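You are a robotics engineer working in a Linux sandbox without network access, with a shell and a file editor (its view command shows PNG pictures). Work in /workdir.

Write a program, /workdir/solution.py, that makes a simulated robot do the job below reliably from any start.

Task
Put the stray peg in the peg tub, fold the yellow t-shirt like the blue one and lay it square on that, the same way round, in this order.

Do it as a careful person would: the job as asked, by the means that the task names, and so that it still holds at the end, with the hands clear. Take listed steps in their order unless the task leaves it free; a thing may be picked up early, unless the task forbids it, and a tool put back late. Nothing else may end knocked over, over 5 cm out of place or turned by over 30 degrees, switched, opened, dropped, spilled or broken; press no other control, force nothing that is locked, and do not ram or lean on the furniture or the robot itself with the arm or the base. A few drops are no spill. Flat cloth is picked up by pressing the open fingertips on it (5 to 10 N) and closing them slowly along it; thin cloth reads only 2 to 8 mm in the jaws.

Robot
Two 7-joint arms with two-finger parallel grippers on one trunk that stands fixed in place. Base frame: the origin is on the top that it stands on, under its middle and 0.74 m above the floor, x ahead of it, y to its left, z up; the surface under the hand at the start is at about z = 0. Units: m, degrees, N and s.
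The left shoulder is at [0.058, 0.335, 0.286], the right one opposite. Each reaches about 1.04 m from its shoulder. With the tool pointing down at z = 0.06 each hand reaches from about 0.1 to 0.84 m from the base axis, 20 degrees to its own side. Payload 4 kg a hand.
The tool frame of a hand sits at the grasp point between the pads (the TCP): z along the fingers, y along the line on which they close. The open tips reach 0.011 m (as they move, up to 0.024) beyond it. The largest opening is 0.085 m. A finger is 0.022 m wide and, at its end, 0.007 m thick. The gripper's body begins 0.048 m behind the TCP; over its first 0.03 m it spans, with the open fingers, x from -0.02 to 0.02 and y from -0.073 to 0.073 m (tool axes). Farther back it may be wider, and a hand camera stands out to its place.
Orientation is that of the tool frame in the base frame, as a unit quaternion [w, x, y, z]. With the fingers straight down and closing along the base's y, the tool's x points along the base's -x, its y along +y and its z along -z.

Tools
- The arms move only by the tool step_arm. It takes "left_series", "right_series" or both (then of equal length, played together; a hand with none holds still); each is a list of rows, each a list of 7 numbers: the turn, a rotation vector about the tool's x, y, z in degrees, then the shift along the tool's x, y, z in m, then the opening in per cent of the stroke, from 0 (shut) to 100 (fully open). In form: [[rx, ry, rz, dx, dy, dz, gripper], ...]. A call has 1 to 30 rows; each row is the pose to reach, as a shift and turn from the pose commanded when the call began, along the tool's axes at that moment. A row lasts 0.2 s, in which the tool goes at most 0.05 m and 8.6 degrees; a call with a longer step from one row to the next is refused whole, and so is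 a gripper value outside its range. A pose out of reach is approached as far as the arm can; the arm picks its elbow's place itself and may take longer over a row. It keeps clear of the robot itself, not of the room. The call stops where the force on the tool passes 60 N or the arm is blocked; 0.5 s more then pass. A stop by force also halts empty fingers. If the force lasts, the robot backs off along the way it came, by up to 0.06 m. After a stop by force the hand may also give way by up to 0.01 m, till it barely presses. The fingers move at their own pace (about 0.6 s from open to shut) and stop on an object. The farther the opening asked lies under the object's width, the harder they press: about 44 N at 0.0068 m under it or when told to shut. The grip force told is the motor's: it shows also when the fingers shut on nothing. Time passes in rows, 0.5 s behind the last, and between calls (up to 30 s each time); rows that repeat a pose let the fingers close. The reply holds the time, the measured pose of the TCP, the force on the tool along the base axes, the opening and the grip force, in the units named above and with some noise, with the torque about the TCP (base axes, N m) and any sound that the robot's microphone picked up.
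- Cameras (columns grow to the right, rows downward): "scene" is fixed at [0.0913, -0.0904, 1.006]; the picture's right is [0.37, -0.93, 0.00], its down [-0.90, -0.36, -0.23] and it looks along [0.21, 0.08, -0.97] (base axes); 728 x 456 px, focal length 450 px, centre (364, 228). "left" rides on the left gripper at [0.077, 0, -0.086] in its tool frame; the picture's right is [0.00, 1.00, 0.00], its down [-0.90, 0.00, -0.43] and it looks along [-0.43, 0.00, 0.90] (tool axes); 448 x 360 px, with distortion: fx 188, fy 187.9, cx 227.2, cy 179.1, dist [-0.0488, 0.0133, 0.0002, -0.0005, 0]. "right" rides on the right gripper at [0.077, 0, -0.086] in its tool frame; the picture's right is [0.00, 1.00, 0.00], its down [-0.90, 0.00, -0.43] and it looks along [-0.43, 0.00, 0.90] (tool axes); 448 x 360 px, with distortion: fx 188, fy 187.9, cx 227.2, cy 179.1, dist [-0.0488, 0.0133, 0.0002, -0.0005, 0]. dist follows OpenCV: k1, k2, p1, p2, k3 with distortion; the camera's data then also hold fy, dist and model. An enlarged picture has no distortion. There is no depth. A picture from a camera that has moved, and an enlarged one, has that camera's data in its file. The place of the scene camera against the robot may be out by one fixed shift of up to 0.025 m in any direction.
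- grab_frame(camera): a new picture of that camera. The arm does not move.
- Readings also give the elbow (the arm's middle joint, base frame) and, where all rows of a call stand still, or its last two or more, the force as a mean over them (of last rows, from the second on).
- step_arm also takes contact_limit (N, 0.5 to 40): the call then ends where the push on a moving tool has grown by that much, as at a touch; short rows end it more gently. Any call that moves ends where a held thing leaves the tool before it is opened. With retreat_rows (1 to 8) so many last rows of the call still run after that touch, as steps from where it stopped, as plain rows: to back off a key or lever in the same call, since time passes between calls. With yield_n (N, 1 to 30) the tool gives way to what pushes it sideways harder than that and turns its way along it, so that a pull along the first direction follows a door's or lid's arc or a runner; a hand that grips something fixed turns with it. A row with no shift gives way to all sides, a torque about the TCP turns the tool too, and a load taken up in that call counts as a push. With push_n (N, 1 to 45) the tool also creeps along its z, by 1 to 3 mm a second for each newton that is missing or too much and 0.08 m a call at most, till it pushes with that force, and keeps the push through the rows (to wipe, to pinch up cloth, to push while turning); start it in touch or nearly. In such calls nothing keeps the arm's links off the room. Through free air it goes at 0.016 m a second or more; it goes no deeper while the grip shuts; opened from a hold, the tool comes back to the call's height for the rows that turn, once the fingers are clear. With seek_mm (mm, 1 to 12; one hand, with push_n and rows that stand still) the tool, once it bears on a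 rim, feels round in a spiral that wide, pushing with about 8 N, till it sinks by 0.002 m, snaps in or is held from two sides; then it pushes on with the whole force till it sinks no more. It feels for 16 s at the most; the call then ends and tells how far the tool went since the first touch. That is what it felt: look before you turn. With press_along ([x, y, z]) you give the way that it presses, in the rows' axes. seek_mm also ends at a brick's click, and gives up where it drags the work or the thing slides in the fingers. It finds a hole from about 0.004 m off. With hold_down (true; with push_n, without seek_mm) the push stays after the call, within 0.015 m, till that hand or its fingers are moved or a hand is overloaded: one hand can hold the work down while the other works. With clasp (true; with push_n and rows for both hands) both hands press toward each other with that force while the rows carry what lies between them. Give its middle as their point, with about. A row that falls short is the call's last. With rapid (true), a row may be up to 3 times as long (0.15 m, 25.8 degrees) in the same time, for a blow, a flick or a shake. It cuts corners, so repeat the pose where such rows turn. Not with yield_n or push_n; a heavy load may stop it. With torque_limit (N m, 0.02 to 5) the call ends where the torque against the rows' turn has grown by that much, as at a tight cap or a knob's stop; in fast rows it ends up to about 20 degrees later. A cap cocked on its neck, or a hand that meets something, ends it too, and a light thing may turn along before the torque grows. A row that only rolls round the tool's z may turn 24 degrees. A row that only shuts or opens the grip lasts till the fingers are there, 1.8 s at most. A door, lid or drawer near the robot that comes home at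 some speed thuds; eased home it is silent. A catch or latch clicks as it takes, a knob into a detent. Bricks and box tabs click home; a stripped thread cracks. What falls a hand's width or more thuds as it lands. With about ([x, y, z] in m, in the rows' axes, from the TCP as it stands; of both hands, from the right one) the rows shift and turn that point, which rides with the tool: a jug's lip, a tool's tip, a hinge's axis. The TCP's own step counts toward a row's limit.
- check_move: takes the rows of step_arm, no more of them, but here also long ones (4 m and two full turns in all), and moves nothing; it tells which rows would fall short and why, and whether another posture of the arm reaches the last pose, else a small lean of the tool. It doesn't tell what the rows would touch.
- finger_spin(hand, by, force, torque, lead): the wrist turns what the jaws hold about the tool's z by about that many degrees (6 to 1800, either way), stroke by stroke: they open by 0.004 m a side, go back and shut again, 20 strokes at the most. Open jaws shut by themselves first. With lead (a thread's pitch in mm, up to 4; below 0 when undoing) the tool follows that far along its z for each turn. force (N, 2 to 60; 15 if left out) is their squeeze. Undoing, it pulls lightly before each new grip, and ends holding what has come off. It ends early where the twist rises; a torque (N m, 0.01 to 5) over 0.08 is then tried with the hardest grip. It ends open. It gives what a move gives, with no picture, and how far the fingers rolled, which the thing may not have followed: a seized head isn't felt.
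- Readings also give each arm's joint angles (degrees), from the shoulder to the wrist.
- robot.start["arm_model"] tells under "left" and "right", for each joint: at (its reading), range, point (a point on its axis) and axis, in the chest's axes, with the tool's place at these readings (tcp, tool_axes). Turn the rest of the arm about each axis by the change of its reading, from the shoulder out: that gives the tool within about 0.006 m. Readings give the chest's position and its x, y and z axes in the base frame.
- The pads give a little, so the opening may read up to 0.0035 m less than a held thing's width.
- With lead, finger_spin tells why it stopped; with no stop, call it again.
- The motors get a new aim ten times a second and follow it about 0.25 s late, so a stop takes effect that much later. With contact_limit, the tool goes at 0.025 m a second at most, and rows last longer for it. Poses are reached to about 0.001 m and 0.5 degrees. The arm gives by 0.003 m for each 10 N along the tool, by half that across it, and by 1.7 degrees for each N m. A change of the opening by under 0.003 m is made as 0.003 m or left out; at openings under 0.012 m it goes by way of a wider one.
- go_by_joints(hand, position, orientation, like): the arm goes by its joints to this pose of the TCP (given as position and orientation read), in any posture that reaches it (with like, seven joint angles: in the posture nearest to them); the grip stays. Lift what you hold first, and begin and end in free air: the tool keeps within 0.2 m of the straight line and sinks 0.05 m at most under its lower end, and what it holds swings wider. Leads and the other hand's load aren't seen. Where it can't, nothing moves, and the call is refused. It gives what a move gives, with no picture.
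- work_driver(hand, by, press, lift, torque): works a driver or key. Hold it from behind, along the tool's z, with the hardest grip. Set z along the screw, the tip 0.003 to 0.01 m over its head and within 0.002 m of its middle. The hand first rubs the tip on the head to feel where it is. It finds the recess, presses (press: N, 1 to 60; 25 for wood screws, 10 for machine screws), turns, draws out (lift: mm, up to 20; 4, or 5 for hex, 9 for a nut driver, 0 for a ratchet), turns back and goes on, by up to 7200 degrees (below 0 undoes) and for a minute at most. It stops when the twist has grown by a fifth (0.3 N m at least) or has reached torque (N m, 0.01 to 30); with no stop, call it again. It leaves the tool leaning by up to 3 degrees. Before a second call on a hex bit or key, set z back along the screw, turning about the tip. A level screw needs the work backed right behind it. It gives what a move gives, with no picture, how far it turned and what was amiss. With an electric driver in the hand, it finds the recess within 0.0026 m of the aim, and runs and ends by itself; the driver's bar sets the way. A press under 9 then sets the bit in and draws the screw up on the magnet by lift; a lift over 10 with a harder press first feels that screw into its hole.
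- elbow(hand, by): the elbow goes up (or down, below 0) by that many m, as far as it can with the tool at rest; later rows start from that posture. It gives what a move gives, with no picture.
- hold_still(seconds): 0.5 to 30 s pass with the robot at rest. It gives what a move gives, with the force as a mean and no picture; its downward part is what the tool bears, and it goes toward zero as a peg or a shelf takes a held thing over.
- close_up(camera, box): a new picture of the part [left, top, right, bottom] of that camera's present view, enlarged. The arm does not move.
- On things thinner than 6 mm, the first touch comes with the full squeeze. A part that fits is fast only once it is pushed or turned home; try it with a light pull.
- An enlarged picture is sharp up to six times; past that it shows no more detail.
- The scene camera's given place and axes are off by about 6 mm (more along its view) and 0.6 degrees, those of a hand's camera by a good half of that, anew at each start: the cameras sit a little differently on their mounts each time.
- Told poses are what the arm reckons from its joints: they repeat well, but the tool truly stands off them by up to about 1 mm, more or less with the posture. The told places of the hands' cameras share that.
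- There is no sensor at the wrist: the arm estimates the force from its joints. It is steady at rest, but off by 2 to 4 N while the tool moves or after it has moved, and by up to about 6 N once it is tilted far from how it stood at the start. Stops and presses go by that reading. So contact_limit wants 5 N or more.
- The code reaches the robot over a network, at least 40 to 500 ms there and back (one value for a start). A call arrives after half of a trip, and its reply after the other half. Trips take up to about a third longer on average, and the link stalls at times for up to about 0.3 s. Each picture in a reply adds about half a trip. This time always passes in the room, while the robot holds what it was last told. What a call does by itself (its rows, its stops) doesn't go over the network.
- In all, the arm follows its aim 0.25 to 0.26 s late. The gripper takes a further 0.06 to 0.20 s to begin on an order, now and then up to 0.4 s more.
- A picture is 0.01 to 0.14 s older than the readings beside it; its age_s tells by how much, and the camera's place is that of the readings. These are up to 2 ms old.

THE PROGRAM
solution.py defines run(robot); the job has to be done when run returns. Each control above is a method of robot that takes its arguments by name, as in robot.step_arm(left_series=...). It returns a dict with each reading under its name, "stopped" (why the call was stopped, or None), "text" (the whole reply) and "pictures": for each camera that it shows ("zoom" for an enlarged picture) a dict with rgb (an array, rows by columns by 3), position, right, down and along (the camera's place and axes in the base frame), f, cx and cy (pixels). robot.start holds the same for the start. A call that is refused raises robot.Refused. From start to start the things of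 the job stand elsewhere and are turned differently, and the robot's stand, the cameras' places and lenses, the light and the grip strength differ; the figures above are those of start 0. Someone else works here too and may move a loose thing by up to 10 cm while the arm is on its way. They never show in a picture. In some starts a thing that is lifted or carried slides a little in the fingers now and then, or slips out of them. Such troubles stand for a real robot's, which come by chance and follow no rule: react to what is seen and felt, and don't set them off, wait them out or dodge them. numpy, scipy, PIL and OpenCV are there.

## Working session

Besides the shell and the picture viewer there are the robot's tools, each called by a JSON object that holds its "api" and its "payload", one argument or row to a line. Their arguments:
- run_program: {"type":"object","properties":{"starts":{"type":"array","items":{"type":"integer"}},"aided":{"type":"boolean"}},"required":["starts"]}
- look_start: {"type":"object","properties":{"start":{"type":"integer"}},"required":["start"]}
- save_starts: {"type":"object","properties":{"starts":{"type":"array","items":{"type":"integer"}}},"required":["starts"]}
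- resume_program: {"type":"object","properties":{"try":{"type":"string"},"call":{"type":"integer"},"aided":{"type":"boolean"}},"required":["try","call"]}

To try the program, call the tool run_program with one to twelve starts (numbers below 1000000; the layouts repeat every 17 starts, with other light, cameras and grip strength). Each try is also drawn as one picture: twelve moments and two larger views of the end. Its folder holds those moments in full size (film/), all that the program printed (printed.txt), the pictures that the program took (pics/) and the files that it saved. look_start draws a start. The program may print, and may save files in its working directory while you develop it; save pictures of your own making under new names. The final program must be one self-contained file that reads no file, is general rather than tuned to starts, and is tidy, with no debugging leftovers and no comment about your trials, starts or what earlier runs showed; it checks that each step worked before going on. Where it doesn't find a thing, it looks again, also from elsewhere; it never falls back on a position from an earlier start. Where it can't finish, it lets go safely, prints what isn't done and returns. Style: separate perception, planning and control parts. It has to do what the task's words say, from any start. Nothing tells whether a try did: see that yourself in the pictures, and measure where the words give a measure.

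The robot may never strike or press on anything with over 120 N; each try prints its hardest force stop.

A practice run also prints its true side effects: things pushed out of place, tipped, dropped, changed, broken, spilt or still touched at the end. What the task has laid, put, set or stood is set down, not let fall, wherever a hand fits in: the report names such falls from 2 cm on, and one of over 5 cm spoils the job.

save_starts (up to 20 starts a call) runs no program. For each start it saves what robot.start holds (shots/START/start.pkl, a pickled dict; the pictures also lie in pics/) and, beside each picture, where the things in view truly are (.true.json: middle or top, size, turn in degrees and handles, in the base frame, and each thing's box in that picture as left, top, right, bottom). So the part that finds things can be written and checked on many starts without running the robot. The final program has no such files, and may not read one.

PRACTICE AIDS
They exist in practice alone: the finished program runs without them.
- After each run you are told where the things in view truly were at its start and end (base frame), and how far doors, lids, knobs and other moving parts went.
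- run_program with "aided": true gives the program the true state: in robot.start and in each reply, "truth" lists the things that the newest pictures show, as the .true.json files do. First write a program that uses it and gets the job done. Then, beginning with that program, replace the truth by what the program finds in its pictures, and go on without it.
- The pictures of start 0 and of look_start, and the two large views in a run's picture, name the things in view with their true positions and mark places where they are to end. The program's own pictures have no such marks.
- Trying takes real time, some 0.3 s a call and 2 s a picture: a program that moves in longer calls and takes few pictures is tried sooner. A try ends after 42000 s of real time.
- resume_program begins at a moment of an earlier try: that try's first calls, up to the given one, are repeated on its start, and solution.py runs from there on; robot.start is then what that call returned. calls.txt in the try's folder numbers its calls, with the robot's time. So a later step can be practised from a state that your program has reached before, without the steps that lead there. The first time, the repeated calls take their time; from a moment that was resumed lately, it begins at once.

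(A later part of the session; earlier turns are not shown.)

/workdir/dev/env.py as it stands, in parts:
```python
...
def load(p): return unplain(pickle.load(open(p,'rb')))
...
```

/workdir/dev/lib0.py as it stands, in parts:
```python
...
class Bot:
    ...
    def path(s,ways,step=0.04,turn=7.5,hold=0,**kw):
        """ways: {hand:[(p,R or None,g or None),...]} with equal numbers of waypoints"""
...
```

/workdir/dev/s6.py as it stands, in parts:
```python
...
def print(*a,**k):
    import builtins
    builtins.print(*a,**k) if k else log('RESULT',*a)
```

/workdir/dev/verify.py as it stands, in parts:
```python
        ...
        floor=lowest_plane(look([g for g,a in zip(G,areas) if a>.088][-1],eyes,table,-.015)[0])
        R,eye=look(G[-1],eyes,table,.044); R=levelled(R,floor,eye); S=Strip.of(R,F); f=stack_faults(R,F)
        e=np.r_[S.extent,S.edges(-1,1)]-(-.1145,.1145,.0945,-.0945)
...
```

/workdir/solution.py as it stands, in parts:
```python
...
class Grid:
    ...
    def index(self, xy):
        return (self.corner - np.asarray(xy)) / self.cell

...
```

{"api": "run_program", "payload": {
  "starts": [380,381,382,383,384,385,386,387,388,389,390,402]
}}

```text
start 380: the program ran to its end; ended at 1185 s after 594 calls; force stops 0; side effects: none; picture: runs/059_start380/film.png
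truly, at the start (base frame, m): stray peg middle [0.223, -0.012, 0.005], turned 88.0 degrees; peg tub top [0.451, -0.142, 0.004], turned 42.0 degrees; yellow t-shirt middle [0.434, 0.157, 0.022], its own corners (two of the hem, then the upper outer ends) [[0.48, 0.182, 0.005], [0.465, 0.167, 0.002], [0.379, 0.197, 0.001], [0.541, 0.114, 0.001]], the middle of its top edge [0.405, 0.098, 0.002], 23% lying open; peg tub middle [0.451, -0.142, 0.02], turned 42.0 degrees; folded blue t-shirt middle [0.37, 0.526, 0.031], turned 102.0 degrees; folded green t-shirt middle [0.368, 0.528, 0.01], turned 100.0 degrees
truly, at the end (base frame, m): stray peg middle [0.449, -0.144, 0.009], turned 42.0 degrees; peg tub top [0.451, -0.142, 0.004], turned 42.0 degrees; yellow t-shirt middle [0.389, 0.531, 0.056], its own corners (two of the hem, then the upper outer ends) [[0.34, 0.476, 0.059], [0.314, 0.554, 0.054], [0.338, 0.498, 0.05], [0.359, 0.503, 0.047]], the middle of its top edge [0.268, 0.492, 0.043], 31% lying open
Done: the peg is in the tub and the yellow t-shirt lies folded on the blue one.

start 381: the program ran to its end; ended at 311 s after 165 calls; force stops 0; side effects: none; picture: runs/059_start381/film.png
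truly, at the start (base frame, m): stray peg middle [0.114, -0.088, 0.005], turned -159.0 degrees; peg tub top [0.327, -0.102, 0.004], turned 55.0 degrees; yellow t-shirt middle [0.331, 0.202, 0.022], its own corners (two of the hem, then the upper outer ends) [[0.382, 0.216, 0.005], [0.364, 0.204, 0.002], [0.286, 0.253, 0.001], [0.427, 0.137, 0.001]], the middle of its top edge [0.29, 0.151, 0.002], 23% lying open; peg tub middle [0.327, -0.102, 0.02], turned 55.0 degrees; folded blue t-shirt middle [0.312, 0.512, 0.031], turned 87.0 degrees; folded green t-shirt middle [0.314, 0.523, 0.01], turned 84.0 degrees
truly, at the end (base frame, m): stray peg middle [0.328, -0.1, 0.009], turned -125.0 degrees; peg tub top [0.326, -0.101, 0.004], turned 55.0 degrees; yellow t-shirt middle [0.314, 0.505, 0.059], its own corners (two of the hem, then the upper outer ends) [[0.236, 0.466, 0.047], [0.264, 0.532, 0.044], [0.254, 0.444, 0.063], [0.283, 0.475, 0.063]], the middle of its top edge [0.189, 0.525, 0.034], 28% lying open
Done: the peg is in the tub and the yellow t-shirt lies folded on the blue one.

start 382: the program ran to its end; ended at 389 s after 195 calls; force stops 0; side effects: none; picture: runs/059_start382/film.png
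truly, at the start (base frame, m): stray peg middle [0.335, -0.024, 0.005], turned 78.0 degrees; peg tub top [0.469, -0.197, 0.004], turned 91.0 degrees; yellow t-shirt middle [0.465, 0.144, 0.022], its own corners (two of the hem, then the upper outer ends) [[0.512, 0.167, 0.005], [0.497, 0.153, 0.002], [0.412, 0.186, 0.001], [0.57, 0.097, 0.001]], the middle of its top edge [0.434, 0.087, 0.002], 23% lying open; peg tub middle [0.469, -0.197, 0.02], turned 91.0 degrees; folded blue t-shirt middle [0.4, 0.362, 0.031], turned 84.0 degrees; folded green t-shirt middle [0.402, 0.376, 0.01], turned 81.0 degrees
truly, at the end (base frame, m): stray peg middle [0.469, -0.203, 0.009], turned 90.0 degrees; peg tub top [0.469, -0.197, 0.004], turned 91.0 degrees; yellow t-shirt middle [0.409, 0.356, 0.054], its own corners (two of the hem, then the upper outer ends) [[0.328, 0.322, 0.05], [0.348, 0.392, 0.06], [0.352, 0.33, 0.055], [0.373, 0.388, 0.054]], the middle of its top edge [0.29, 0.368, 0.043], 30% lying open
Done: the peg is in the tub and the yellow t-shirt lies folded on the blue one.

start 383: the program ran to its end; ended at 395 s after 219 calls; force stops 0; side effects: none; picture: runs/059_start383/film.png
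truly, at the start (base frame, m): stray peg middle [0.228, -0.028, 0.005], turned 23.0 degrees; peg tub top [0.472, -0.079, 0.004], turned 55.0 degrees; yellow t-shirt middle [0.365, 0.179, 0.022], its own corners (two of the hem, then the upper outer ends) [[0.417, 0.178, 0.005], [0.397, 0.172, 0.002], [0.336, 0.24, 0.001], [0.438, 0.089, 0.001]], the middle of its top edge [0.311, 0.141, 0.002], 23% lying open; peg tub middle [0.472, -0.079, 0.02], turned 55.0 degrees; folded blue t-shirt middle [0.31, 0.526, 0.031], turned 75.0 degrees; folded green t-shirt middle [0.314, 0.535, 0.01], turned 72.0 degrees
truly, at the end (base frame, m): stray peg middle [0.473, -0.08, 0.009], turned 55.0 degrees; peg tub top [0.473, -0.08, 0.004], turned 56.0 degrees; yellow t-shirt middle [0.314, 0.529, 0.057], its own corners (two of the hem, then the upper outer ends) [[0.228, 0.505, 0.045], [0.254, 0.591, 0.044], [0.257, 0.499, 0.069], [0.283, 0.57, 0.051]], the middle of its top edge [0.195, 0.562, 0.037], 28% lying open
Done: the peg is in the tub and the yellow t-shirt lies folded on the blue one.

start 384: the program ran to its end; ended at 310 s after 163 calls; force stops 0; side effects: none; picture: runs/059_start384/film.png
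truly, at the start (base frame, m): stray peg middle [0.327, -0.015, 0.005], turned 157.0 degrees; peg tub top [0.473, -0.218, 0.004], turned 59.0 degrees; yellow t-shirt middle [0.465, 0.177, 0.022], its own corners (two of the hem, then the upper outer ends) [[0.515, 0.192, 0.005], [0.498, 0.18, 0.002], [0.419, 0.227, 0.001], [0.562, 0.114, 0.001]], the middle of its top edge [0.425, 0.125, 0.002], 23% lying open; peg tub middle [0.473, -0.218, 0.02], turned 59.0 degrees; folded blue t-shirt middle [0.316, 0.416, 0.031], turned 84.0 degrees; folded green t-shirt middle [0.319, 0.43, 0.01], turned 81.0 degrees
truly, at the end (base frame, m): stray peg middle [0.475, -0.216, 0.009], turned -121.0 degrees; peg tub top [0.473, -0.218, 0.004], turned 59.0 degrees; yellow t-shirt middle [0.328, 0.416, 0.057], its own corners (two of the hem, then the upper outer ends) [[0.253, 0.393, 0.049], [0.255, 0.468, 0.045], [0.27, 0.379, 0.07], [0.273, 0.431, 0.065]], the middle of its top edge [0.214, 0.431, 0.043], 28% lying open
Done: the peg is in the tub and the yellow t-shirt lies folded on the blue one.

start 385: the program ran to its end; ended at 329 s after 183 calls; force stops 0; side effects: none; picture: runs/059_start385/film.png
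truly, at the start (base frame, m): stray peg middle [0.104, -0.005, 0.005], turned -100.0 degrees; peg tub top [0.346, -0.098, 0.004], turned -102.0 degrees; yellow t-shirt middle [0.315, 0.165, 0.022], its own corners (two of the hem, then the upper outer ends) [[0.367, 0.159, 0.005], [0.347, 0.155, 0.002], [0.292, 0.229, 0.001], [0.381, 0.069, 0.001]], the middle of its top edge [0.259, 0.132, 0.002], 23% lying open; peg tub middle [0.346, -0.098, 0.02], turned -102.0 degrees; folded blue t-shirt middle [0.324, 0.46, 0.031], turned 118.0 degrees; folded green t-shirt middle [0.322, 0.471, 0.01], turned 116.0 degrees
truly, at the end (base frame, m): stray peg middle [0.352, -0.096, 0.009], turned -99.0 degrees; peg tub top [0.356, -0.102, 0.004], turned -99.0 degrees; yellow t-shirt middle [0.343, 0.47, 0.058], its own corners (two of the hem, then the upper outer ends) [[0.304, 0.395, 0.046], [0.244, 0.476, 0.052], [0.299, 0.432, 0.068], [0.299, 0.457, 0.05]], the middle of its top edge [0.23, 0.432, 0.043], 29% lying open
Done: the peg is in the tub and the yellow t-shirt lies folded on the blue one.

start 386: the program ran to its end; ended at 270 s after 149 calls; force stops 0; side effects: none; picture: runs/059_start386/film.png
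truly, at the start (base frame, m): stray peg middle [0.337, -0.089, 0.005], turned 159.0 degrees; peg tub top [0.538, -0.273, 0.004], turned 118.0 degrees; yellow t-shirt middle [0.424, 0.049, 0.022], its own corners (two of the hem, then the upper outer ends) [[0.476, 0.047, 0.005], [0.456, 0.041, 0.002], [0.395, 0.111, 0.001], [0.496, -0.042, 0.001]], the middle of its top edge [0.37, 0.012, 0.002], 23% lying open; folded blue t-shirt middle [0.44, 0.26, 0.031], turned 108.0 degrees; folded green t-shirt middle [0.438, 0.264, 0.01], turned 105.0 degrees; peg tub middle [0.538, -0.273, 0.02], turned 118.0 degrees
truly, at the end (base frame, m): stray peg middle [0.541, -0.278, 0.009], turned 118.0 degrees; peg tub top [0.538, -0.273, 0.004], turned 118.0 degrees; yellow t-shirt middle [0.45, 0.26, 0.056], its own corners (two of the hem, then the upper outer ends) [[0.379, 0.181, 0.046], [0.353, 0.317, 0.049], [0.404, 0.213, 0.056], [0.412, 0.274, 0.047]], the middle of its top edge [0.348, 0.221, 0.043], 29% lying open
Done: the peg is in the tub and the yellow t-shirt lies folded on the blue one.

start 387: the program ran to its end; ended at 274 s after 157 calls; force stops 0; side effects: none; picture: runs/059_start387/film.png
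truly, at the start (base frame, m): stray peg middle [0.368, -0.135, 0.005], turned 58.0 degrees; peg tub top [0.406, -0.301, 0.004], turned 75.0 degrees; yellow t-shirt middle [0.422, 0.146, 0.022], its own corners (two of the hem, then the upper outer ends) [[0.47, 0.167, 0.005], [0.455, 0.153, 0.002], [0.371, 0.191, 0.001], [0.526, 0.095, 0.001]], the middle of its top edge [0.389, 0.09, 0.002], 23% lying open; peg tub middle [0.406, -0.301, 0.02], turned 75.0 degrees; folded blue t-shirt middle [0.316, 0.39, 0.031], turned 76.0 degrees; folded green t-shirt middle [0.32, 0.4, 0.01], turned 74.0 degrees
truly, at the end (base frame, m): stray peg middle [0.404, -0.302, 0.009], turned 75.0 degrees; peg tub top [0.406, -0.301, 0.004], turned 75.0 degrees; yellow t-shirt middle [0.322, 0.385, 0.056], its own corners (two of the hem, then the upper outer ends) [[0.22, 0.372, 0.055], [0.257, 0.447, 0.044], [0.282, 0.352, 0.063], [0.294, 0.435, 0.064]], the middle of its top edge [0.215, 0.422, 0.043], 27% lying open
Done: the peg is in the tub and the yellow t-shirt lies folded on the blue one.

start 388: the program ran to its end; ended at 343 s after 162 calls; force stops 0; side effects: none; picture: runs/059_start388/film.png
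truly, at the start (base frame, m): stray peg middle [0.267, 0.062, 0.005], turned 72.0 degrees; peg tub top [0.454, -0.102, 0.004], turned 77.0 degrees; yellow t-shirt middle [0.401, 0.153, 0.022], its own corners (two of the hem, then the upper outer ends) [[0.446, 0.181, 0.005], [0.433, 0.165, 0.002], [0.344, 0.19, 0.001], [0.511, 0.116, 0.001]], the middle of its top edge [0.376, 0.093, 0.002], 23% lying open; peg tub middle [0.454, -0.102, 0.02], turned 77.0 degrees; folded blue t-shirt middle [0.306, 0.531, 0.031], turned 61.0 degrees; folded green t-shirt middle [0.313, 0.533, 0.01], turned 59.0 degrees
truly, at the end (base frame, m): stray peg middle [0.452, -0.106, 0.009], turned 76.0 degrees; peg tub top [0.454, -0.102, 0.004], turned 77.0 degrees; yellow t-shirt middle [0.318, 0.532, 0.056], its own corners (two of the hem, then the upper outer ends) [[0.232, 0.512, 0.049], [0.283, 0.633, 0.068], [0.257, 0.537, 0.064], [0.279, 0.576, 0.048]], the middle of its top edge [0.224, 0.602, 0.043], 30% lying open
Done: the peg is in the tub and the yellow t-shirt lies folded on the blue one.

start 389: the program ran to its end; ended at 262 s after 155 calls; force stops 0; side effects: none; picture: runs/059_start389/film.png
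truly, at the start (base frame, m): stray peg middle [0.281, -0.307, 0.005], turned 38.0 degrees; peg tub top [0.485, -0.406, 0.004], turned 90.0 degrees; yellow t-shirt middle [0.375, -0.073, 0.022], its own corners (two of the hem, then the upper outer ends) [[0.428, -0.072, 0.005], [0.408, -0.078, 0.002], [0.345, -0.012, 0.001], [0.451, -0.16, 0.001]], the middle of its top edge [0.323, -0.112, 0.002], 23% lying open; peg tub middle [0.485, -0.406, 0.02], turned 90.0 degrees; folded blue t-shirt middle [0.378, 0.251, 0.031], turned 123.0 degrees; folded green t-shirt middle [0.376, 0.262, 0.01], turned 121.0 degrees
truly, at the end (base frame, m): stray peg middle [0.484, -0.411, 0.009], turned 90.0 degrees; peg tub top [0.485, -0.406, 0.004], turned 90.0 degrees; yellow t-shirt middle [0.391, 0.257, 0.059], its own corners (two of the hem, then the upper outer ends) [[0.362, 0.174, 0.043], [0.306, 0.26, 0.045], [0.395, 0.246, 0.069], [0.346, 0.239, 0.07]], the middle of its top edge [0.293, 0.195, 0.043], 28% lying open
Done: the peg is in the tub and the yellow t-shirt lies folded on the blue one.

start 390: the program ran to its end; ended at 338 s after 170 calls; force stops 0; side effects: none; picture: runs/059_start390/film.png
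truly, at the start (base frame, m): stray peg middle [0.293, -0.005, 0.005], turned -109.0 degrees; peg tub top [0.39, -0.185, 0.004], turned 95.0 degrees; yellow t-shirt middle [0.357, 0.214, 0.022], its own corners (two of the hem, then the upper outer ends) [[0.408, 0.228, 0.005], [0.39, 0.216, 0.002], [0.313, 0.265, 0.001], [0.452, 0.148, 0.001]], the middle of its top edge [0.316, 0.163, 0.002], 23% lying open; peg tub middle [0.39, -0.185, 0.02], turned 95.0 degrees; folded blue t-shirt middle [0.394, 0.489, 0.031], turned 110.0 degrees; folded green t-shirt middle [0.392, 0.495, 0.01], turned 108.0 degrees
truly, at the end (base frame, m): stray peg middle [0.389, -0.183, 0.009], turned -86.0 degrees; peg tub top [0.39, -0.185, 0.004], turned 95.0 degrees; yellow t-shirt middle [0.406, 0.493, 0.059], its own corners (two of the hem, then the upper outer ends) [[0.359, 0.458, 0.048], [0.315, 0.51, 0.048], [0.343, 0.476, 0.061], [0.358, 0.486, 0.055]], the middle of its top edge [0.297, 0.453, 0.043], 28% lying open
Done: the peg is in the tub and the yellow t-shirt lies folded on the blue one.

start 402: the program ran to its end; ended at 548 s after 274 calls; force stops 0; side effects: none; picture: runs/059_start402/film.png
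truly, at the start (base frame, m): stray peg middle [0.104, -0.005, 0.005], turned -100.0 degrees; peg tub top [0.346, -0.098, 0.004], turned -102.0 degrees; yellow t-shirt middle [0.315, 0.165, 0.022], its own corners (two of the hem, then the upper outer ends) [[0.367, 0.159, 0.005], [0.347, 0.155, 0.002], [0.292, 0.229, 0.001], [0.381, 0.069, 0.001]], the middle of its top edge [0.259, 0.132, 0.002], 23% lying open; peg tub middle [0.346, -0.098, 0.02], turned -102.0 degrees; folded blue t-shirt middle [0.324, 0.46, 0.031], turned 118.0 degrees; folded green t-shirt middle [0.322, 0.471, 0.01], turned 116.0 degrees
truly, at the end (base frame, m): stray peg middle [0.352, -0.09, 0.009], turned -107.0 degrees; peg tub top [0.352, -0.099, 0.004], turned -105.0 degrees; yellow t-shirt middle [0.338, 0.471, 0.054], its own corners (two of the hem, then the upper outer ends) [[0.289, 0.384, 0.051], [0.229, 0.486, 0.046], [0.305, 0.425, 0.059], [0.294, 0.406, 0.054]], the middle of its top edge [0.235, 0.414, 0.043], 29% lying open
Done: the peg is in the tub and the yellow t-shirt lies folded on the blue one.
```

```bash
cd /workdir/dev; md5sum ../solution.py; sed -i 's/R,eye=look(G\[-1\],eyes,table,.044)/R,eye=look(G[-1],eyes,table,.044+min(height_error(floor),0))/' verify.py; python3 t81.py 059:380,381,385,402; python3 verify.py 059; cd ..; cat > dev/calls.py <<'E'
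import glob,sys
for D in sorted(glob.glob(f'/workdir/runs/{sys.argv[1]}_*')):
    L=[l.split() for l in open(D+'/calls.txt')]
    s=''.join({'step_arm':'s','close_up':'z','grab_frame':'g','check_move':'c','go_by_joints':'j','hold_still':'h'}.get(l[3],'?') for l in L)
    k=s.index('c'); print(D[-3:],L[k][1],s[:k], '...', s[-12:])
E
python3 dev/calls.py 059
```

```text
8fedeb73c3ae9c8f94a7ac7ef0620e94  ../solution.py
380 6 [ 2. -0.] 0.9 [229. 192.] 0.037 [ 0.001 -0.002  0.001]
381 7 [ 1. -1.] 0.8 [227. 189.] 0.037 [-0.001 -0.005 -0.004]
385 11 [4. 1.] -1.4 [231. 192.] 0.041 [0.001 0.001 0.004]
402 11 [5. 0.] -0.5 [228. 190.] 0.04 [ 0.002  0.001 -0.002]
380 edges mm [ -6  14  11 -11] size 20.0 21.0 len=0.7 wid=0.2 sid=0.7 squ=0.4 edg=0.6 wid=0.7 tur=0.4 sla=0.6 col=0.1 smo=0.6 | 2 2 4 6 10 10 12 5 9 9 8 11 13 13 7 12 12 12 10 7 3 3 4 4 6 13 14 14 10 7 3 3 3 3 8 12 9 13 10 13 13 10 7 3 4 4
381 edges mm [ -9  -7  -7 -17] size 2.0 10.0 len=0.2 wid=0.3 sid=0.5 squ=0.2 edg=0.8 wid=0.2 tur=0.4 sla=0.5 col=0.4 smo=0.7 | 3 2 6 4 9 13 12 8 6 3 3 4
382 edges mm [ -8   1   3 -16] size 9.0 19.0 len=0.3 wid=0.2 sid=0.5 squ=0.3 edg=0.6 wid=0.6 tur=0.2 sla=0.4 col=0.1 smo=0.6 | 2 2 5 10 9 12 8 13 13 10 6 3 3 4
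383 edges mm [-13  -2   2  -2] size 12.0 4.0 len=0.3 wid=0.4 sid=0.4 squ=0.1 edg=0.6 wid=0.1 tur=0.4 sla=0.5 col=0.2 smo=0.6 | 3 2 6 8 4 5 10 8 10 13 13 10 6 3 3 3
384 edges mm [ 1 -1  9 -3] size -2.0 12.0 len=0.1 wid=0.1 sid=0.4 squ=0.2 edg=0.3 wid=0.4 tur=0.0 sla=0.1 col=0.1 smo=0.6 | 2 2 2 6 9 10 14 11 10 7 3 1 3
385 edges mm [ 4  9 16  0] size 6.0 17.0 len=0.1 wid=0.0 sid=0.7 squ=0.2 edg=0.5 wid=0.5 tur=0.2 sla=0.4 col=0.0 smo=0.7 | 2 2 10 9 10 13 10 12 12 9 6 3 4 4
386 edges mm [  1   1   7 -10] size -1.0 17.0 len=0.1 wid=0.2 sid=0.5 squ=0.2 edg=0.5 wid=0.6 tur=0.1 sla=0.6 col=0.3 smo=0.6 | 2 2 8 9 14 12 10 6 3 3 4
387 edges mm [ 7 -6 -3 -4] size -12.0 1.0 len=0.6 wid=0.1 sid=0.2 squ=0.2 edg=0.6 wid=0.0 tur=0.1 sla=0.4 col=0.0 smo=0.7 | 2 2 6 8 10 14 12 10 7 3 2 3
388 edges mm [ 2  4 16 -3] size 2.0 20.0 len=0.0 wid=0.2 sid=0.7 squ=0.4 edg=0.6 wid=0.6 tur=0.1 sla=0.1 col=0.1 smo=0.7 | 3 2 8 10 10 14 13 10 7 3 3 4
389 edges mm [ 4  0 -1 -6] size -4.0 5.0 len=0.2 wid=0.5 sid=0.3 squ=0.2 edg=0.6 wid=0.3 tur=0.4 sla=0.1 col=0.0 smo=0.8 | 2 2 2 9 9 13 12 10 7 3 3 3
390 edges mm [ 6 -1  2 -4] size -7.0 7.0 len=0.3 wid=0.3 sid=0.7 squ=0.3 edg=0.4 wid=0.1 tur=0.1 sla=0.4 col=0.3 smo=0.7 | 2 3 2 6 9 10 13 12 10 7 3 3 4
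402 edges mm [ 7  7  3 -4] size 0.0 7.0 len=0.0 wid=0.2 sid=0.4 squ=0.4 edg=0.5 wid=0.2 tur=0.1 sla=0.0 col=0.1 smo=0.5 | 2 2 3 3 10 7 10 7 10 12 12 10 8 12 12 9 6 3 3 4
380 40.1 hsggzzsjggzzsggzzsgsssgsssgsggzz ... sssggzzggsgs
381 38.8 hsggzzsjggzzsggzzsgsssgsssgsggzz ... ssjggzzggsgs
382 45.8 hsggzzsjjggzzsggzzsgsssgsssgsggzz ... sjjggzzggsgs
383 38.3 hsggzzsjjggzzsggzzsgsssgsssgsggzz ... ssjggzzggsgs
384 58.0 hsggzzsjggzzsggzzsgssssggzzsgsssgsssgsggzz ... ssjggzzggsgs
385 37.0 hsggzzsjggzzsggzzsgsssgsssgsggzz ... jjggzzggsgsj
386 40.2 hsggzzsjggzzsggzzsgsssgsssgsjggzz ... jjggzzggsgsj
387 38.7 hsggzzsjggzzsggzzsgsssgsssgsjggzz ... ssggzzggsgsj
388 57.7 hsggzzsjjggzzsggsggzzsgsssgsssgsjggzz ... ssjggzzggsgs
389 49.3 hsggzsjggzzsggzzsgssssggzzsgsssgsgsssgsjggzz ... sssggzzggsgs
390 62.5 hsggzzsjjggzzsggzzsgssssggzzsgsssgsssgsggzz ... sjjggzzggsgs
402 44.2 hsggzzsjggzzsggzzsgsssgsssgsggzz ... sjjggzzggsgs
```

View /workdir/pics/a.png

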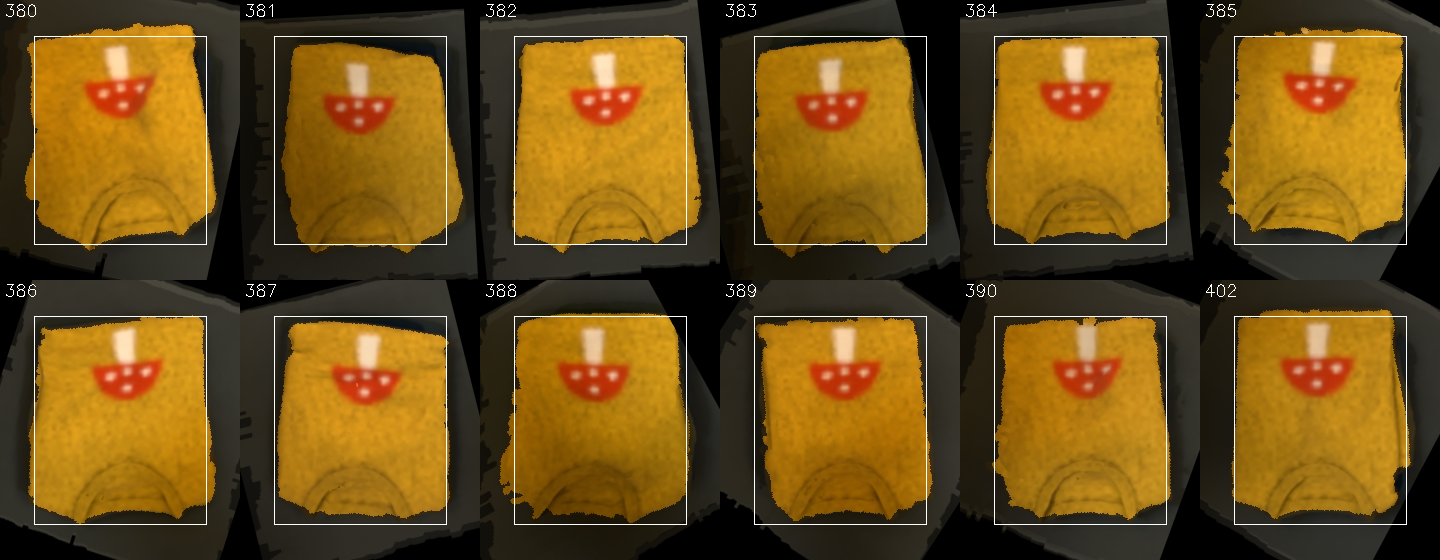

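```bash
cd /workdir; python3 - <<'E'
import cv2,numpy as np,glob,json,os
ims=[]
for s in (384,389,390):
    fs=sorted(glob.glob(f'/workdir/runs/059_start{s}/pics/*.png')); k=[os.path.basename(f)[4:-4] for f in fs]
    solo=[f for i,f in enumerate(fs) if k[i]=='right' and k[i-1]!='left' and i>3][:3]
    for f in solo:
        a=cv2.resize(cv2.imread(f),(398,320))[:230]; cv2.putText(a,f.split('start')[1],(4,16),0,.55,(255,255,255),1); ims.append(a)
        print(f[-22:],np.round(json.load(open(f[:-4]+'.json'))['position'],3))
cv2.imwrite('/workdir/pics/b.png',np.vstack([np.hstack(ims[i:i+3]) for i in (0,3,6)]))
E
for s in 384 389 390; do sed -n 17,26p runs/059_start$s/calls.txt | tr '\n' ';'; echo; done
```

```text
384/pics/022_right.png [ 0.396 -0.047  0.246]
384/pics/035_right.png [ 0.437 -0.079  0.246]
384/pics/040_right.png [ 0.508 -0.153  0.215]
389/pics/020_right.png [ 0.384 -0.225  0.223]
389/pics/032_right.png [ 0.379 -0.302  0.213]
389/pics/037_right.png [ 0.481 -0.311  0.189]
390/pics/024_right.png [0.319 0.066 0.247]
390/pics/036_right.png [0.408 0.056 0.246]
390/pics/041_right.png [ 0.387 -0.109  0.215]
17 19.1 s close_up;18 22.4 s step_arm;19 22.6 s grab_frame;20 26.2 s step_arm;21 27.9 s step_arm;22 29.1 s step_arm;23 32.7 s step_arm;24 33.0 s grab_frame;25 33.4 s grab_frame;26 33.9 s close_up;
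17 16.5 s step_arm;18 16.5 s grab_frame;19 20.0 s step_arm;20 21.5 s step_arm;21 22.7 s step_arm;22 25.3 s step_arm;23 25.4 s grab_frame;24 25.4 s grab_frame;25 25.7 s close_up;26 25.8 s close_up;
17 21.9 s close_up;18 22.4 s close_up;19 25.8 s step_arm;20 26.1 s grab_frame;21 29.9 s step_arm;22 31.7 s step_arm;23 32.9 s step_arm;24 36.6 s step_arm;25 37.0 s grab_frame;26 37.4 s grab_frame;
```

View /workdir/pics/b.png

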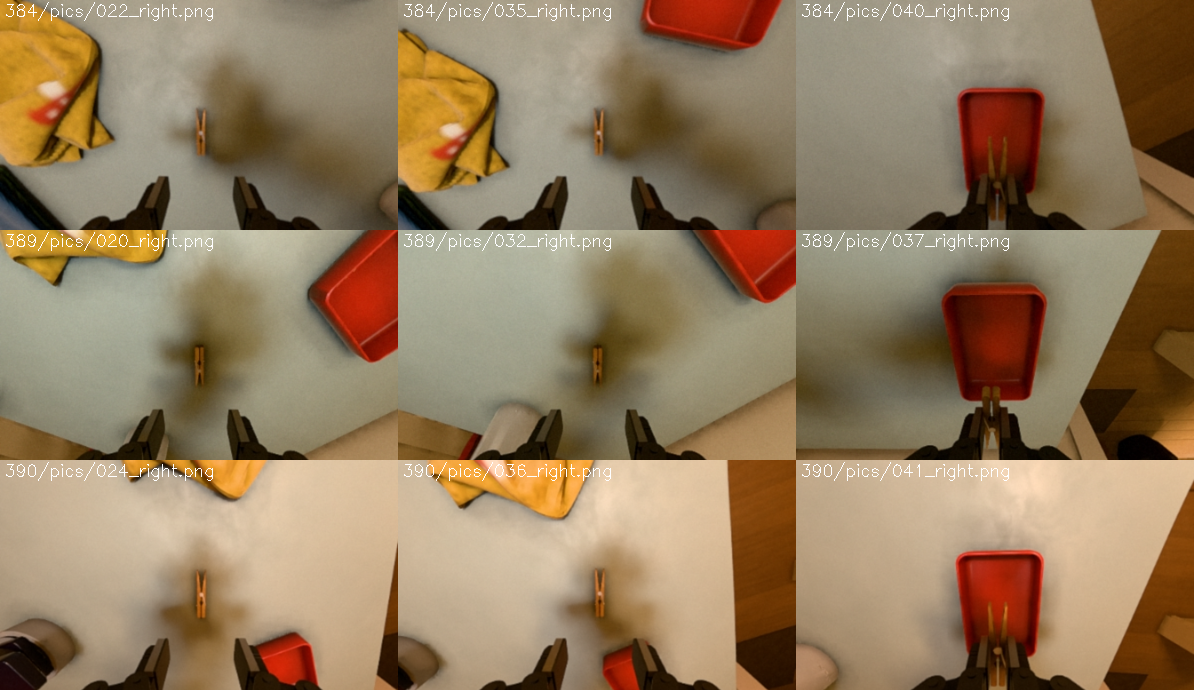

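{"api": "run_program", "payload": {
  "starts": [391,392,393,394,395,396,397,398,399,400,401,405]
}}

```text
start 391: the program ran to its end; ended at 295 s after 163 calls; force stops 0; side effects: none; picture: runs/060_start391/film.png
truly, at the start (base frame, m): stray peg middle [0.174, -0.027, 0.005], turned 8.0 degrees; peg tub top [0.484, -0.132, 0.004], turned 73.0 degrees; yellow t-shirt middle [0.357, 0.125, 0.022], its own corners (two of the hem, then the upper outer ends) [[0.407, 0.113, 0.005], [0.387, 0.111, 0.002], [0.341, 0.191, 0.001], [0.409, 0.022, 0.001]], the middle of its top edge [0.296, 0.1, 0.002], 23% lying open; peg tub middle [0.484, -0.132, 0.02], turned 73.0 degrees; folded blue t-shirt middle [0.257, 0.454, 0.031], turned 88.0 degrees; folded green t-shirt middle [0.258, 0.465, 0.01], turned 86.0 degrees
truly, at the end (base frame, m): stray peg middle [0.484, -0.133, 0.009], turned 75.0 degrees; peg tub top [0.484, -0.132, 0.004], turned 73.0 degrees; yellow t-shirt middle [0.265, 0.459, 0.056], its own corners (two of the hem, then the upper outer ends) [[0.183, 0.425, 0.048], [0.195, 0.514, 0.045], [0.203, 0.442, 0.059], [0.202, 0.477, 0.045]], the middle of its top edge [0.144, 0.473, 0.043], 30% lying open
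Done: the peg is in the tub and the yellow t-shirt lies folded on the blue one.

start 392: the program ran to its end; ended at 403 s after 226 calls; force stops 0; side effects: none; picture: runs/060_start392/film.png
truly, at the start (base frame, m): stray peg middle [0.318, -0.033, 0.005], turned -45.0 degrees; peg tub top [0.473, -0.133, 0.004], turned 80.0 degrees; yellow t-shirt middle [0.33, 0.151, 0.022], its own corners (two of the hem, then the upper outer ends) [[0.383, 0.151, 0.005], [0.363, 0.145, 0.002], [0.3, 0.211, 0.001], [0.406, 0.063, 0.001]], the middle of its top edge [0.278, 0.112, 0.002], 23% lying open; peg tub middle [0.473, -0.133, 0.02], turned 80.0 degrees; folded blue t-shirt middle [0.307, 0.48, 0.031], turned 62.0 degrees; folded green t-shirt middle [0.314, 0.482, 0.01], turned 60.0 degrees
truly, at the end (base frame, m): stray peg middle [0.475, -0.125, 0.009], turned -100.0 degrees; peg tub top [0.473, -0.133, 0.004], turned 80.0 degrees; yellow t-shirt middle [0.318, 0.472, 0.055], its own corners (two of the hem, then the upper outer ends) [[0.212, 0.448, 0.054], [0.274, 0.537, 0.055], [0.291, 0.465, 0.057], [0.244, 0.482, 0.05]], the middle of its top edge [0.217, 0.533, 0.043], 28% lying open
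Done: the peg is in the tub and the yellow t-shirt lies folded on the blue one.

start 393: the program ran to its end; ended at 348 s after 182 calls; force stops 0; side effects: none; picture: runs/060_start393/film.png
truly, at the start (base frame, m): stray peg middle [0.154, -0.113, 0.005], turned -50.0 degrees; peg tub top [0.451, -0.191, 0.004], turned 109.0 degrees; yellow t-shirt middle [0.387, 0.17, 0.022], its own corners (two of the hem, then the upper outer ends) [[0.439, 0.171, 0.005], [0.419, 0.164, 0.002], [0.356, 0.231, 0.001], [0.461, 0.083, 0.001]], the middle of its top edge [0.334, 0.132, 0.002], 22% lying open; peg tub middle [0.451, -0.191, 0.02], turned 109.0 degrees; folded blue t-shirt middle [0.283, 0.395, 0.031], turned 105.0 degrees
truly, at the end (base frame, m): stray peg middle [0.446, -0.179, 0.009], turned -72.0 degrees; peg tub top [0.451, -0.191, 0.004], turned 109.0 degrees; yellow t-shirt middle [0.291, 0.401, 0.055], its own corners (two of the hem, then the upper outer ends) [[0.23, 0.342, 0.046], [0.212, 0.409, 0.046], [0.246, 0.372, 0.059], [0.22, 0.419, 0.052]], the middle of its top edge [0.166, 0.384, 0.041], 29% lying open
Done: the peg is in the tub and the yellow t-shirt lies folded on the blue one.

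start 394: the program ran to its end; ended at 365 s after 200 calls; force stops 0; side effects: none; picture: runs/060_start394/film.png
truly, at the start (base frame, m): stray peg middle [0.191, -0.005, 0.005], turned -140.0 degrees; peg tub top [0.424, -0.143, 0.004], turned 62.0 degrees; yellow t-shirt middle [0.331, 0.186, 0.022], its own corners (two of the hem, then the upper outer ends) [[0.381, 0.199, 0.005], [0.364, 0.188, 0.002], [0.286, 0.238, 0.001], [0.425, 0.119, 0.001]], the middle of its top edge [0.289, 0.136, 0.002], 23% lying open; peg tub middle [0.424, -0.143, 0.02], turned 62.0 degrees; folded blue t-shirt middle [0.363, 0.488, 0.031], turned 84.0 degrees; folded green t-shirt middle [0.366, 0.501, 0.01], turned 82.0 degrees
truly, at the end (base frame, m): stray peg middle [0.425, -0.141, 0.009], turned -119.0 degrees; peg tub top [0.424, -0.143, 0.004], turned 62.0 degrees; yellow t-shirt middle [0.375, 0.492, 0.054], its own corners (two of the hem, then the upper outer ends) [[0.288, 0.447, 0.057], [0.289, 0.535, 0.061], [0.326, 0.437, 0.063], [0.335, 0.534, 0.051]], the middle of its top edge [0.264, 0.506, 0.05], 26% lying open
Done: the peg is in the tub and the yellow t-shirt lies folded on the blue one.

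start 395: the program ran to its end; ended at 1006 s after 479 calls; force stops 0; side effects: none; picture: runs/060_start395/film.png
truly, at the start (base frame, m): stray peg middle [0.272, -0.082, 0.005], turned 164.0 degrees; peg tub top [0.491, -0.127, 0.004], turned 92.0 degrees; yellow t-shirt middle [0.312, 0.137, 0.022], its own corners (two of the hem, then the upper outer ends) [[0.364, 0.137, 0.005], [0.344, 0.131, 0.002], [0.283, 0.199, 0.001], [0.385, 0.048, 0.001]], the middle of its top edge [0.258, 0.1, 0.002], 23% lying open; peg tub middle [0.491, -0.127, 0.02], turned 92.0 degrees
truly, at the end (base frame, m): stray peg middle [0.491, -0.131, 0.009], turned 93.0 degrees; peg tub top [0.49, -0.127, 0.004], turned 92.0 degrees; yellow t-shirt middle [0.272, 0.517, 0.058], its own corners (two of the hem, then the upper outer ends) [[0.173, 0.502, 0.045], [0.226, 0.558, 0.046], [0.22, 0.564, 0.067], [0.244, 0.562, 0.056]], the middle of its top edge [0.16, 0.554, 0.043], 28% lying open
Done: the peg is in the tub and the yellow t-shirt lies folded on the blue one.

start 396: the program ran to its end; ended at 290 s after 159 calls; force stops 0; side effects: none; picture: runs/060_start396/film.png
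truly, at the start (base frame, m): stray peg middle [0.254, -0.136, 0.005], turned -48.0 degrees; peg tub top [0.477, -0.192, 0.004], turned 79.0 degrees; yellow t-shirt middle [0.481, 0.109, 0.022], its own corners (two of the hem, then the upper outer ends) [[0.532, 0.1, 0.005], [0.512, 0.097, 0.002], [0.462, 0.174, 0.001], [0.54, 0.009, 0.001]], the middle of its top edge [0.422, 0.08, 0.002], 23% lying open; peg tub middle [0.477, -0.192, 0.02], turned 79.0 degrees
truly, at the end (base frame, m): stray peg middle [0.478, -0.191, 0.009], turned -102.0 degrees; peg tub top [0.477, -0.192, 0.004], turned 79.0 degrees; yellow t-shirt middle [0.446, 0.502, 0.056], its own corners (two of the hem, then the upper outer ends) [[0.359, 0.456, 0.049], [0.381, 0.566, 0.046], [0.379, 0.467, 0.058], [0.402, 0.552, 0.055]], the middle of its top edge [0.346, 0.558, 0.043], 27% lying open
Done: the peg is in the tub and the yellow t-shirt lies folded on the blue one.

start 397: the program ran to its end; ended at 498 s after 257 calls; force stops 0; side effects: none; picture: runs/060_start397/film.png
truly, at the start (base frame, m): stray peg middle [0.223, -0.012, 0.005], turned 88.0 degrees; peg tub top [0.451, -0.142, 0.004], turned 42.0 degrees; yellow t-shirt middle [0.434, 0.157, 0.022], its own corners (two of the hem, then the upper outer ends) [[0.48, 0.182, 0.005], [0.465, 0.167, 0.002], [0.379, 0.197, 0.001], [0.541, 0.114, 0.001]], the middle of its top edge [0.405, 0.098, 0.002], 23% lying open; peg tub middle [0.451, -0.142, 0.02], turned 42.0 degrees; folded blue t-shirt middle [0.37, 0.526, 0.031], turned 102.0 degrees
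truly, at the end (base frame, m): stray peg middle [0.451, -0.144, 0.009], turned 43.0 degrees; peg tub top [0.451, -0.142, 0.004], turned 42.0 degrees; yellow t-shirt middle [0.385, 0.536, 0.058], its own corners (two of the hem, then the upper outer ends) [[0.319, 0.468, 0.051], [0.316, 0.555, 0.047], [0.333, 0.534, 0.058], [0.342, 0.57, 0.067]], the middle of its top edge [0.273, 0.515, 0.043], 26% lying open
Done: the peg is in the tub and the yellow t-shirt lies folded on the blue one.

start 398: the program ran to its end; ended at 725 s after 368 calls; force stops 0; side effects: none; picture: runs/060_start398/film.png
truly, at the start (base frame, m): stray peg middle [0.114, -0.088, 0.005], turned -159.0 degrees; peg tub top [0.327, -0.102, 0.004], turned 55.0 degrees; yellow t-shirt middle [0.331, 0.202, 0.022], its own corners (two of the hem, then the upper outer ends) [[0.382, 0.216, 0.005], [0.364, 0.204, 0.002], [0.286, 0.253, 0.001], [0.427, 0.137, 0.001]], the middle of its top edge [0.29, 0.151, 0.002], 23% lying open; peg tub middle [0.327, -0.102, 0.02], turned 55.0 degrees; folded blue t-shirt middle [0.312, 0.512, 0.031], turned 87.0 degrees; folded green t-shirt middle [0.314, 0.523, 0.01], turned 84.0 degrees
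truly, at the end (base frame, m): stray peg middle [0.331, -0.101, 0.009], turned -126.0 degrees; peg tub top [0.327, -0.102, 0.004], turned 55.0 degrees; yellow t-shirt middle [0.317, 0.514, 0.057], its own corners (two of the hem, then the upper outer ends) [[0.233, 0.482, 0.043], [0.236, 0.571, 0.044], [0.26, 0.491, 0.075], [0.314, 0.516, 0.046]], the middle of its top edge [0.198, 0.501, 0.043], 27% lying open
Done: the peg is in the tub and the yellow t-shirt lies folded on the blue one.

start 399: the program ran to its end; ended at 378 s after 175 calls; force stops 0; side effects: none; picture: runs/060_start399/film.png
truly, at the start (base frame, m): stray peg middle [0.335, -0.024, 0.005], turned 78.0 degrees; peg tub top [0.469, -0.197, 0.004], turned 91.0 degrees; yellow t-shirt middle [0.465, 0.144, 0.022], its own corners (two of the hem, then the upper outer ends) [[0.512, 0.167, 0.005], [0.497, 0.153, 0.002], [0.412, 0.186, 0.001], [0.57, 0.097, 0.001]], the middle of its top edge [0.434, 0.087, 0.002], 23% lying open; folded blue t-shirt middle [0.4, 0.362, 0.031], turned 84.0 degrees; peg tub middle [0.469, -0.197, 0.02], turned 91.0 degrees; folded green t-shirt middle [0.402, 0.376, 0.01], turned 81.0 degrees
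truly, at the end (base frame, m): stray peg middle [0.468, -0.202, 0.009], turned 90.0 degrees; peg tub top [0.469, -0.197, 0.004], turned 91.0 degrees; yellow t-shirt middle [0.412, 0.365, 0.055], its own corners (two of the hem, then the upper outer ends) [[0.335, 0.338, 0.055], [0.344, 0.422, 0.048], [0.358, 0.326, 0.059], [0.379, 0.421, 0.055]], the middle of its top edge [0.288, 0.38, 0.043], 29% lying open
Done: the peg is in the tub and the yellow t-shirt lies folded on the blue one.

start 400: the program ran to its end; ended at 519 s after 259 calls; force stops 0; side effects: none; picture: runs/060_start400/film.png
truly, at the start (base frame, m): stray peg middle [0.228, -0.028, 0.005], turned 23.0 degrees; peg tub top [0.472, -0.079, 0.004], turned 55.0 degrees; yellow t-shirt middle [0.365, 0.179, 0.022], its own corners (two of the hem, then the upper outer ends) [[0.417, 0.178, 0.005], [0.397, 0.172, 0.002], [0.336, 0.24, 0.001], [0.438, 0.089, 0.001]], the middle of its top edge [0.311, 0.141, 0.002], 23% lying open; peg tub middle [0.472, -0.079, 0.02], turned 55.0 degrees
truly, at the end (base frame, m): stray peg middle [0.47, -0.082, 0.009], turned 54.0 degrees; peg tub top [0.472, -0.079, 0.004], turned 55.0 degrees; yellow t-shirt middle [0.319, 0.525, 0.057], its own corners (two of the hem, then the upper outer ends) [[0.247, 0.503, 0.043], [0.264, 0.586, 0.045], [0.247, 0.499, 0.064], [0.282, 0.551, 0.052]], the middle of its top edge [0.198, 0.562, 0.044], 29% lying open
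Done: the peg is in the tub and the yellow t-shirt lies folded on the blue one.

start 401: the program ran to its end; ended at 317 s after 154 calls; force stops 0; side effects: none; picture: runs/060_start401/film.png
truly, at the start (base frame, m): stray peg middle [0.327, -0.015, 0.005], turned 157.0 degrees; peg tub top [0.473, -0.218, 0.004], turned 59.0 degrees; yellow t-shirt middle [0.465, 0.177, 0.022], its own corners (two of the hem, then the upper outer ends) [[0.515, 0.192, 0.005], [0.498, 0.18, 0.002], [0.419, 0.227, 0.001], [0.562, 0.114, 0.001]], the middle of its top edge [0.425, 0.125, 0.002], 23% lying open; peg tub middle [0.473, -0.218, 0.02], turned 59.0 degrees; folded blue t-shirt middle [0.316, 0.416, 0.031], turned 84.0 degrees; folded green t-shirt middle [0.318, 0.43, 0.01], turned 81.0 degrees
truly, at the end (base frame, m): stray peg middle [0.476, -0.212, 0.009], turned -120.0 degrees; peg tub top [0.473, -0.218, 0.004], turned 59.0 degrees; yellow t-shirt middle [0.328, 0.416, 0.058], its own corners (two of the hem, then the upper outer ends) [[0.262, 0.404, 0.052], [0.275, 0.459, 0.045], [0.275, 0.395, 0.07], [0.274, 0.432, 0.063]], the middle of its top edge [0.204, 0.427, 0.043], 29% lying open
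Done: the peg is in the tub and the yellow t-shirt lies folded on the blue one.

start 405: the program ran to its end; ended at 886 s after 449 calls; force stops 0; side effects: none; picture: runs/060_start405/film.png
truly, at the start (base frame, m): stray peg middle [0.267, 0.063, 0.005], turned 72.0 degrees; peg tub top [0.454, -0.102, 0.004], turned 77.0 degrees; yellow t-shirt middle [0.401, 0.154, 0.022], its own corners (two of the hem, then the upper outer ends) [[0.446, 0.181, 0.005], [0.433, 0.165, 0.002], [0.344, 0.19, 0.001], [0.511, 0.117, 0.001]], the middle of its top edge [0.376, 0.094, 0.002], 23% lying open; peg tub middle [0.454, -0.102, 0.02], turned 77.0 degrees; folded blue t-shirt middle [0.305, 0.532, 0.031], turned 61.0 degrees; folded green t-shirt middle [0.312, 0.534, 0.01], turned 59.0 degrees
truly, at the end (base frame, m): stray peg middle [0.452, -0.112, 0.009], turned 78.0 degrees; peg tub top [0.454, -0.109, 0.004], turned 79.0 degrees; yellow t-shirt middle [0.316, 0.531, 0.057], its own corners (two of the hem, then the upper outer ends) [[0.201, 0.515, 0.045], [0.275, 0.604, 0.053], [0.27, 0.549, 0.059], [0.296, 0.582, 0.052]], the middle of its top edge [0.225, 0.613, 0.043], 27% lying open
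Done: the peg is in the tub and the yellow t-shirt lies folded on the blue one.
```

```bash
cd /workdir/dev; python3 verify.py 060; python3 calls.py 060
```

```text
391 edges mm [-5  1 15 -9] size 6.0 24.0 len=0.3 wid=0.2 sid=0.8 squ=0.4 edg=0.6 wid=0.8 tur=0.0 sla=0.7 col=0.2 smo=0.6 | 2 2 7 8 10 14 12 10 7 3 3 4
392 edges mm [ 7  5  0 -2] size -2.0 2.0 len=0.1 wid=0.5 sid=0.5 squ=0.3 edg=0.5 wid=0.0 tur=0.1 sla=0.3 col=0.3 smo=0.6 | 2 2 6 9 11 10 12 13 9 13 12 10 7 3 2 3
393 edges mm [-6  4 13  4] size 10.0 8.0 len=0.4 wid=0.0 sid=0.4 squ=0.2 edg=0.5 wid=0.2 tur=0.1 sla=0.3 col=0.3 smo=0.6 | 3 3 3 2 10 9 10 13 12 10 7 3 2 4
394 edges mm [9 3 3 4] size -6.0 -1.0 len=0.4 wid=0.5 sid=0.4 squ=0.3 edg=0.7 wid=0.2 tur=0.2 sla=0.4 col=0.5 smo=0.5 | 3 3 2 6 10 9 12 10 13 13 10 6 3 3 3
395 edges mm [ 1 -1 -5 -3] size -2.0 -2.0 len=0.0 wid=0.5 sid=0.3 squ=0.2 edg=0.5 wid=0.2 tur=0.1 sla=0.1 col=0.1 smo=0.7 | 3 2 4 9 5 9 4 7 12 9 8 13 12 10 7 3 3 3 3 3 3 3 7 4 4 7 12 13 13 12 10 7 3 3 3
396 edges mm [-5 -5  6 -3] size 1.0 9.0 len=0.0 wid=0.3 sid=0.6 squ=0.4 edg=0.6 wid=0.2 tur=0.0 sla=0.2 col=0.5 smo=0.6 | 2 3 8 8 10 14 14 10 6 3 3 4
397 edges mm [6 5 3 8] size -2.0 -5.0 len=0.2 wid=0.7 sid=0.6 squ=0.2 edg=0.8 wid=0.4 tur=0.3 sla=0.2 col=0.0 smo=0.7 | 2 2 4 8 4 10 10 13 13 10 8 14 14 10 6 3 3 3
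398 edges mm [-13  -4   2  -9] size 9.0 11.0 len=0.3 wid=0.4 sid=0.6 squ=0.3 edg=0.6 wid=0.2 tur=0.5 sla=0.4 col=0.4 smo=0.7 | 3 3 10 9 13 9 13 12 8 6 3 3 4 4 5 11 10 13 10 13 10 12 12 9 6 3 3 4
399 edges mm [-4  5 10  6] size 9.0 4.0 len=0.4 wid=0.1 sid=0.2 squ=0.2 edg=0.5 wid=0.0 tur=0.1 sla=0.0 col=0.3 smo=0.6 | 2 2 5 10 8 10 13 12 9 6 3 3 4
400 edges mm [ -7   3   0 -10] size 10.0 10.0 len=0.4 wid=0.1 sid=0.4 squ=0.3 edg=0.4 wid=0.3 tur=0.2 sla=0.2 col=0.2 smo=0.6 | 3 3 2 6 8 10 14 10 14 10 14 10 14 13 10 7 3 3 4
401 edges mm [-6  1  2  1] size 7.0 1.0 len=0.3 wid=0.3 sid=0.3 squ=0.2 edg=0.4 wid=0.1 tur=0.1 sla=0.0 col=0.4 smo=0.7 | 2 2 7 8 10 13 10 10 7 3 2 3
405 edges mm [-3  7  8  6] size 10.0 2.0 len=0.3 wid=0.8 sid=0.9 squ=0.4 edg=0.8 wid=0.0 tur=0.1 sla=0.1 col=0.4 smo=0.8 | 2 2 7 9 10 14 13 9 6 8 5 7 4 5 5 8 9 13 11 9 6 3 2 3 3 7 12 9 14 13 10 6 3 2 3
391 42.4 hsggzzsjggzzsggsggzzsgsssgsssgsjggzz ... sssggzzggsgs
392 38.8 hsggzzsjggzzsggzzsgsssgsssgsggzz ... sssggzzggsgs
393 81.3 hsggzzsjggzzsggzzsgssssggzzsgsssssgsjggzzsgsssgsssgsggzz ... ssjggzzggsgs
394 57.6 hsggzzsjjggzzsggzzsgssssggzzsgsssgsssgsjggzz ... sjjggzzggsgs
395 48.3 hsggzzsjjggzzsggsggzzsgsssgsssgsggzz ... ssggzzggsgsj
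396 43.5 hsggzzsjggzzsggzzsgsssgsgsssgsggzz ... sssggzzggsgs
397 42.1 hsggzzsjjggzzsggzzsgsssgsssgsggzz ... sjjggzzggsgs
398 42.6 hsggzzsjggzzsggzzsgsssgsssgsggzz ... sjjggzzggsgs
399 50.8 hsggzzsjjggzzsggzzsgsssgsssgsggzz ... sjjggzzggsgs
400 66.9 hsggzzsjjggzzsggzzsgssssggzzsgsssgsssgsggzz ... sssggzzggsgs
401 53.1 hsggzzsjjggzzsggzzsgsssgsssgsggzz ... sssggzzggsgs
405 46.8 hsggzzsjjggzzsggzzsgsssgsssgsjggzz ... ssjggzzggsgs
```

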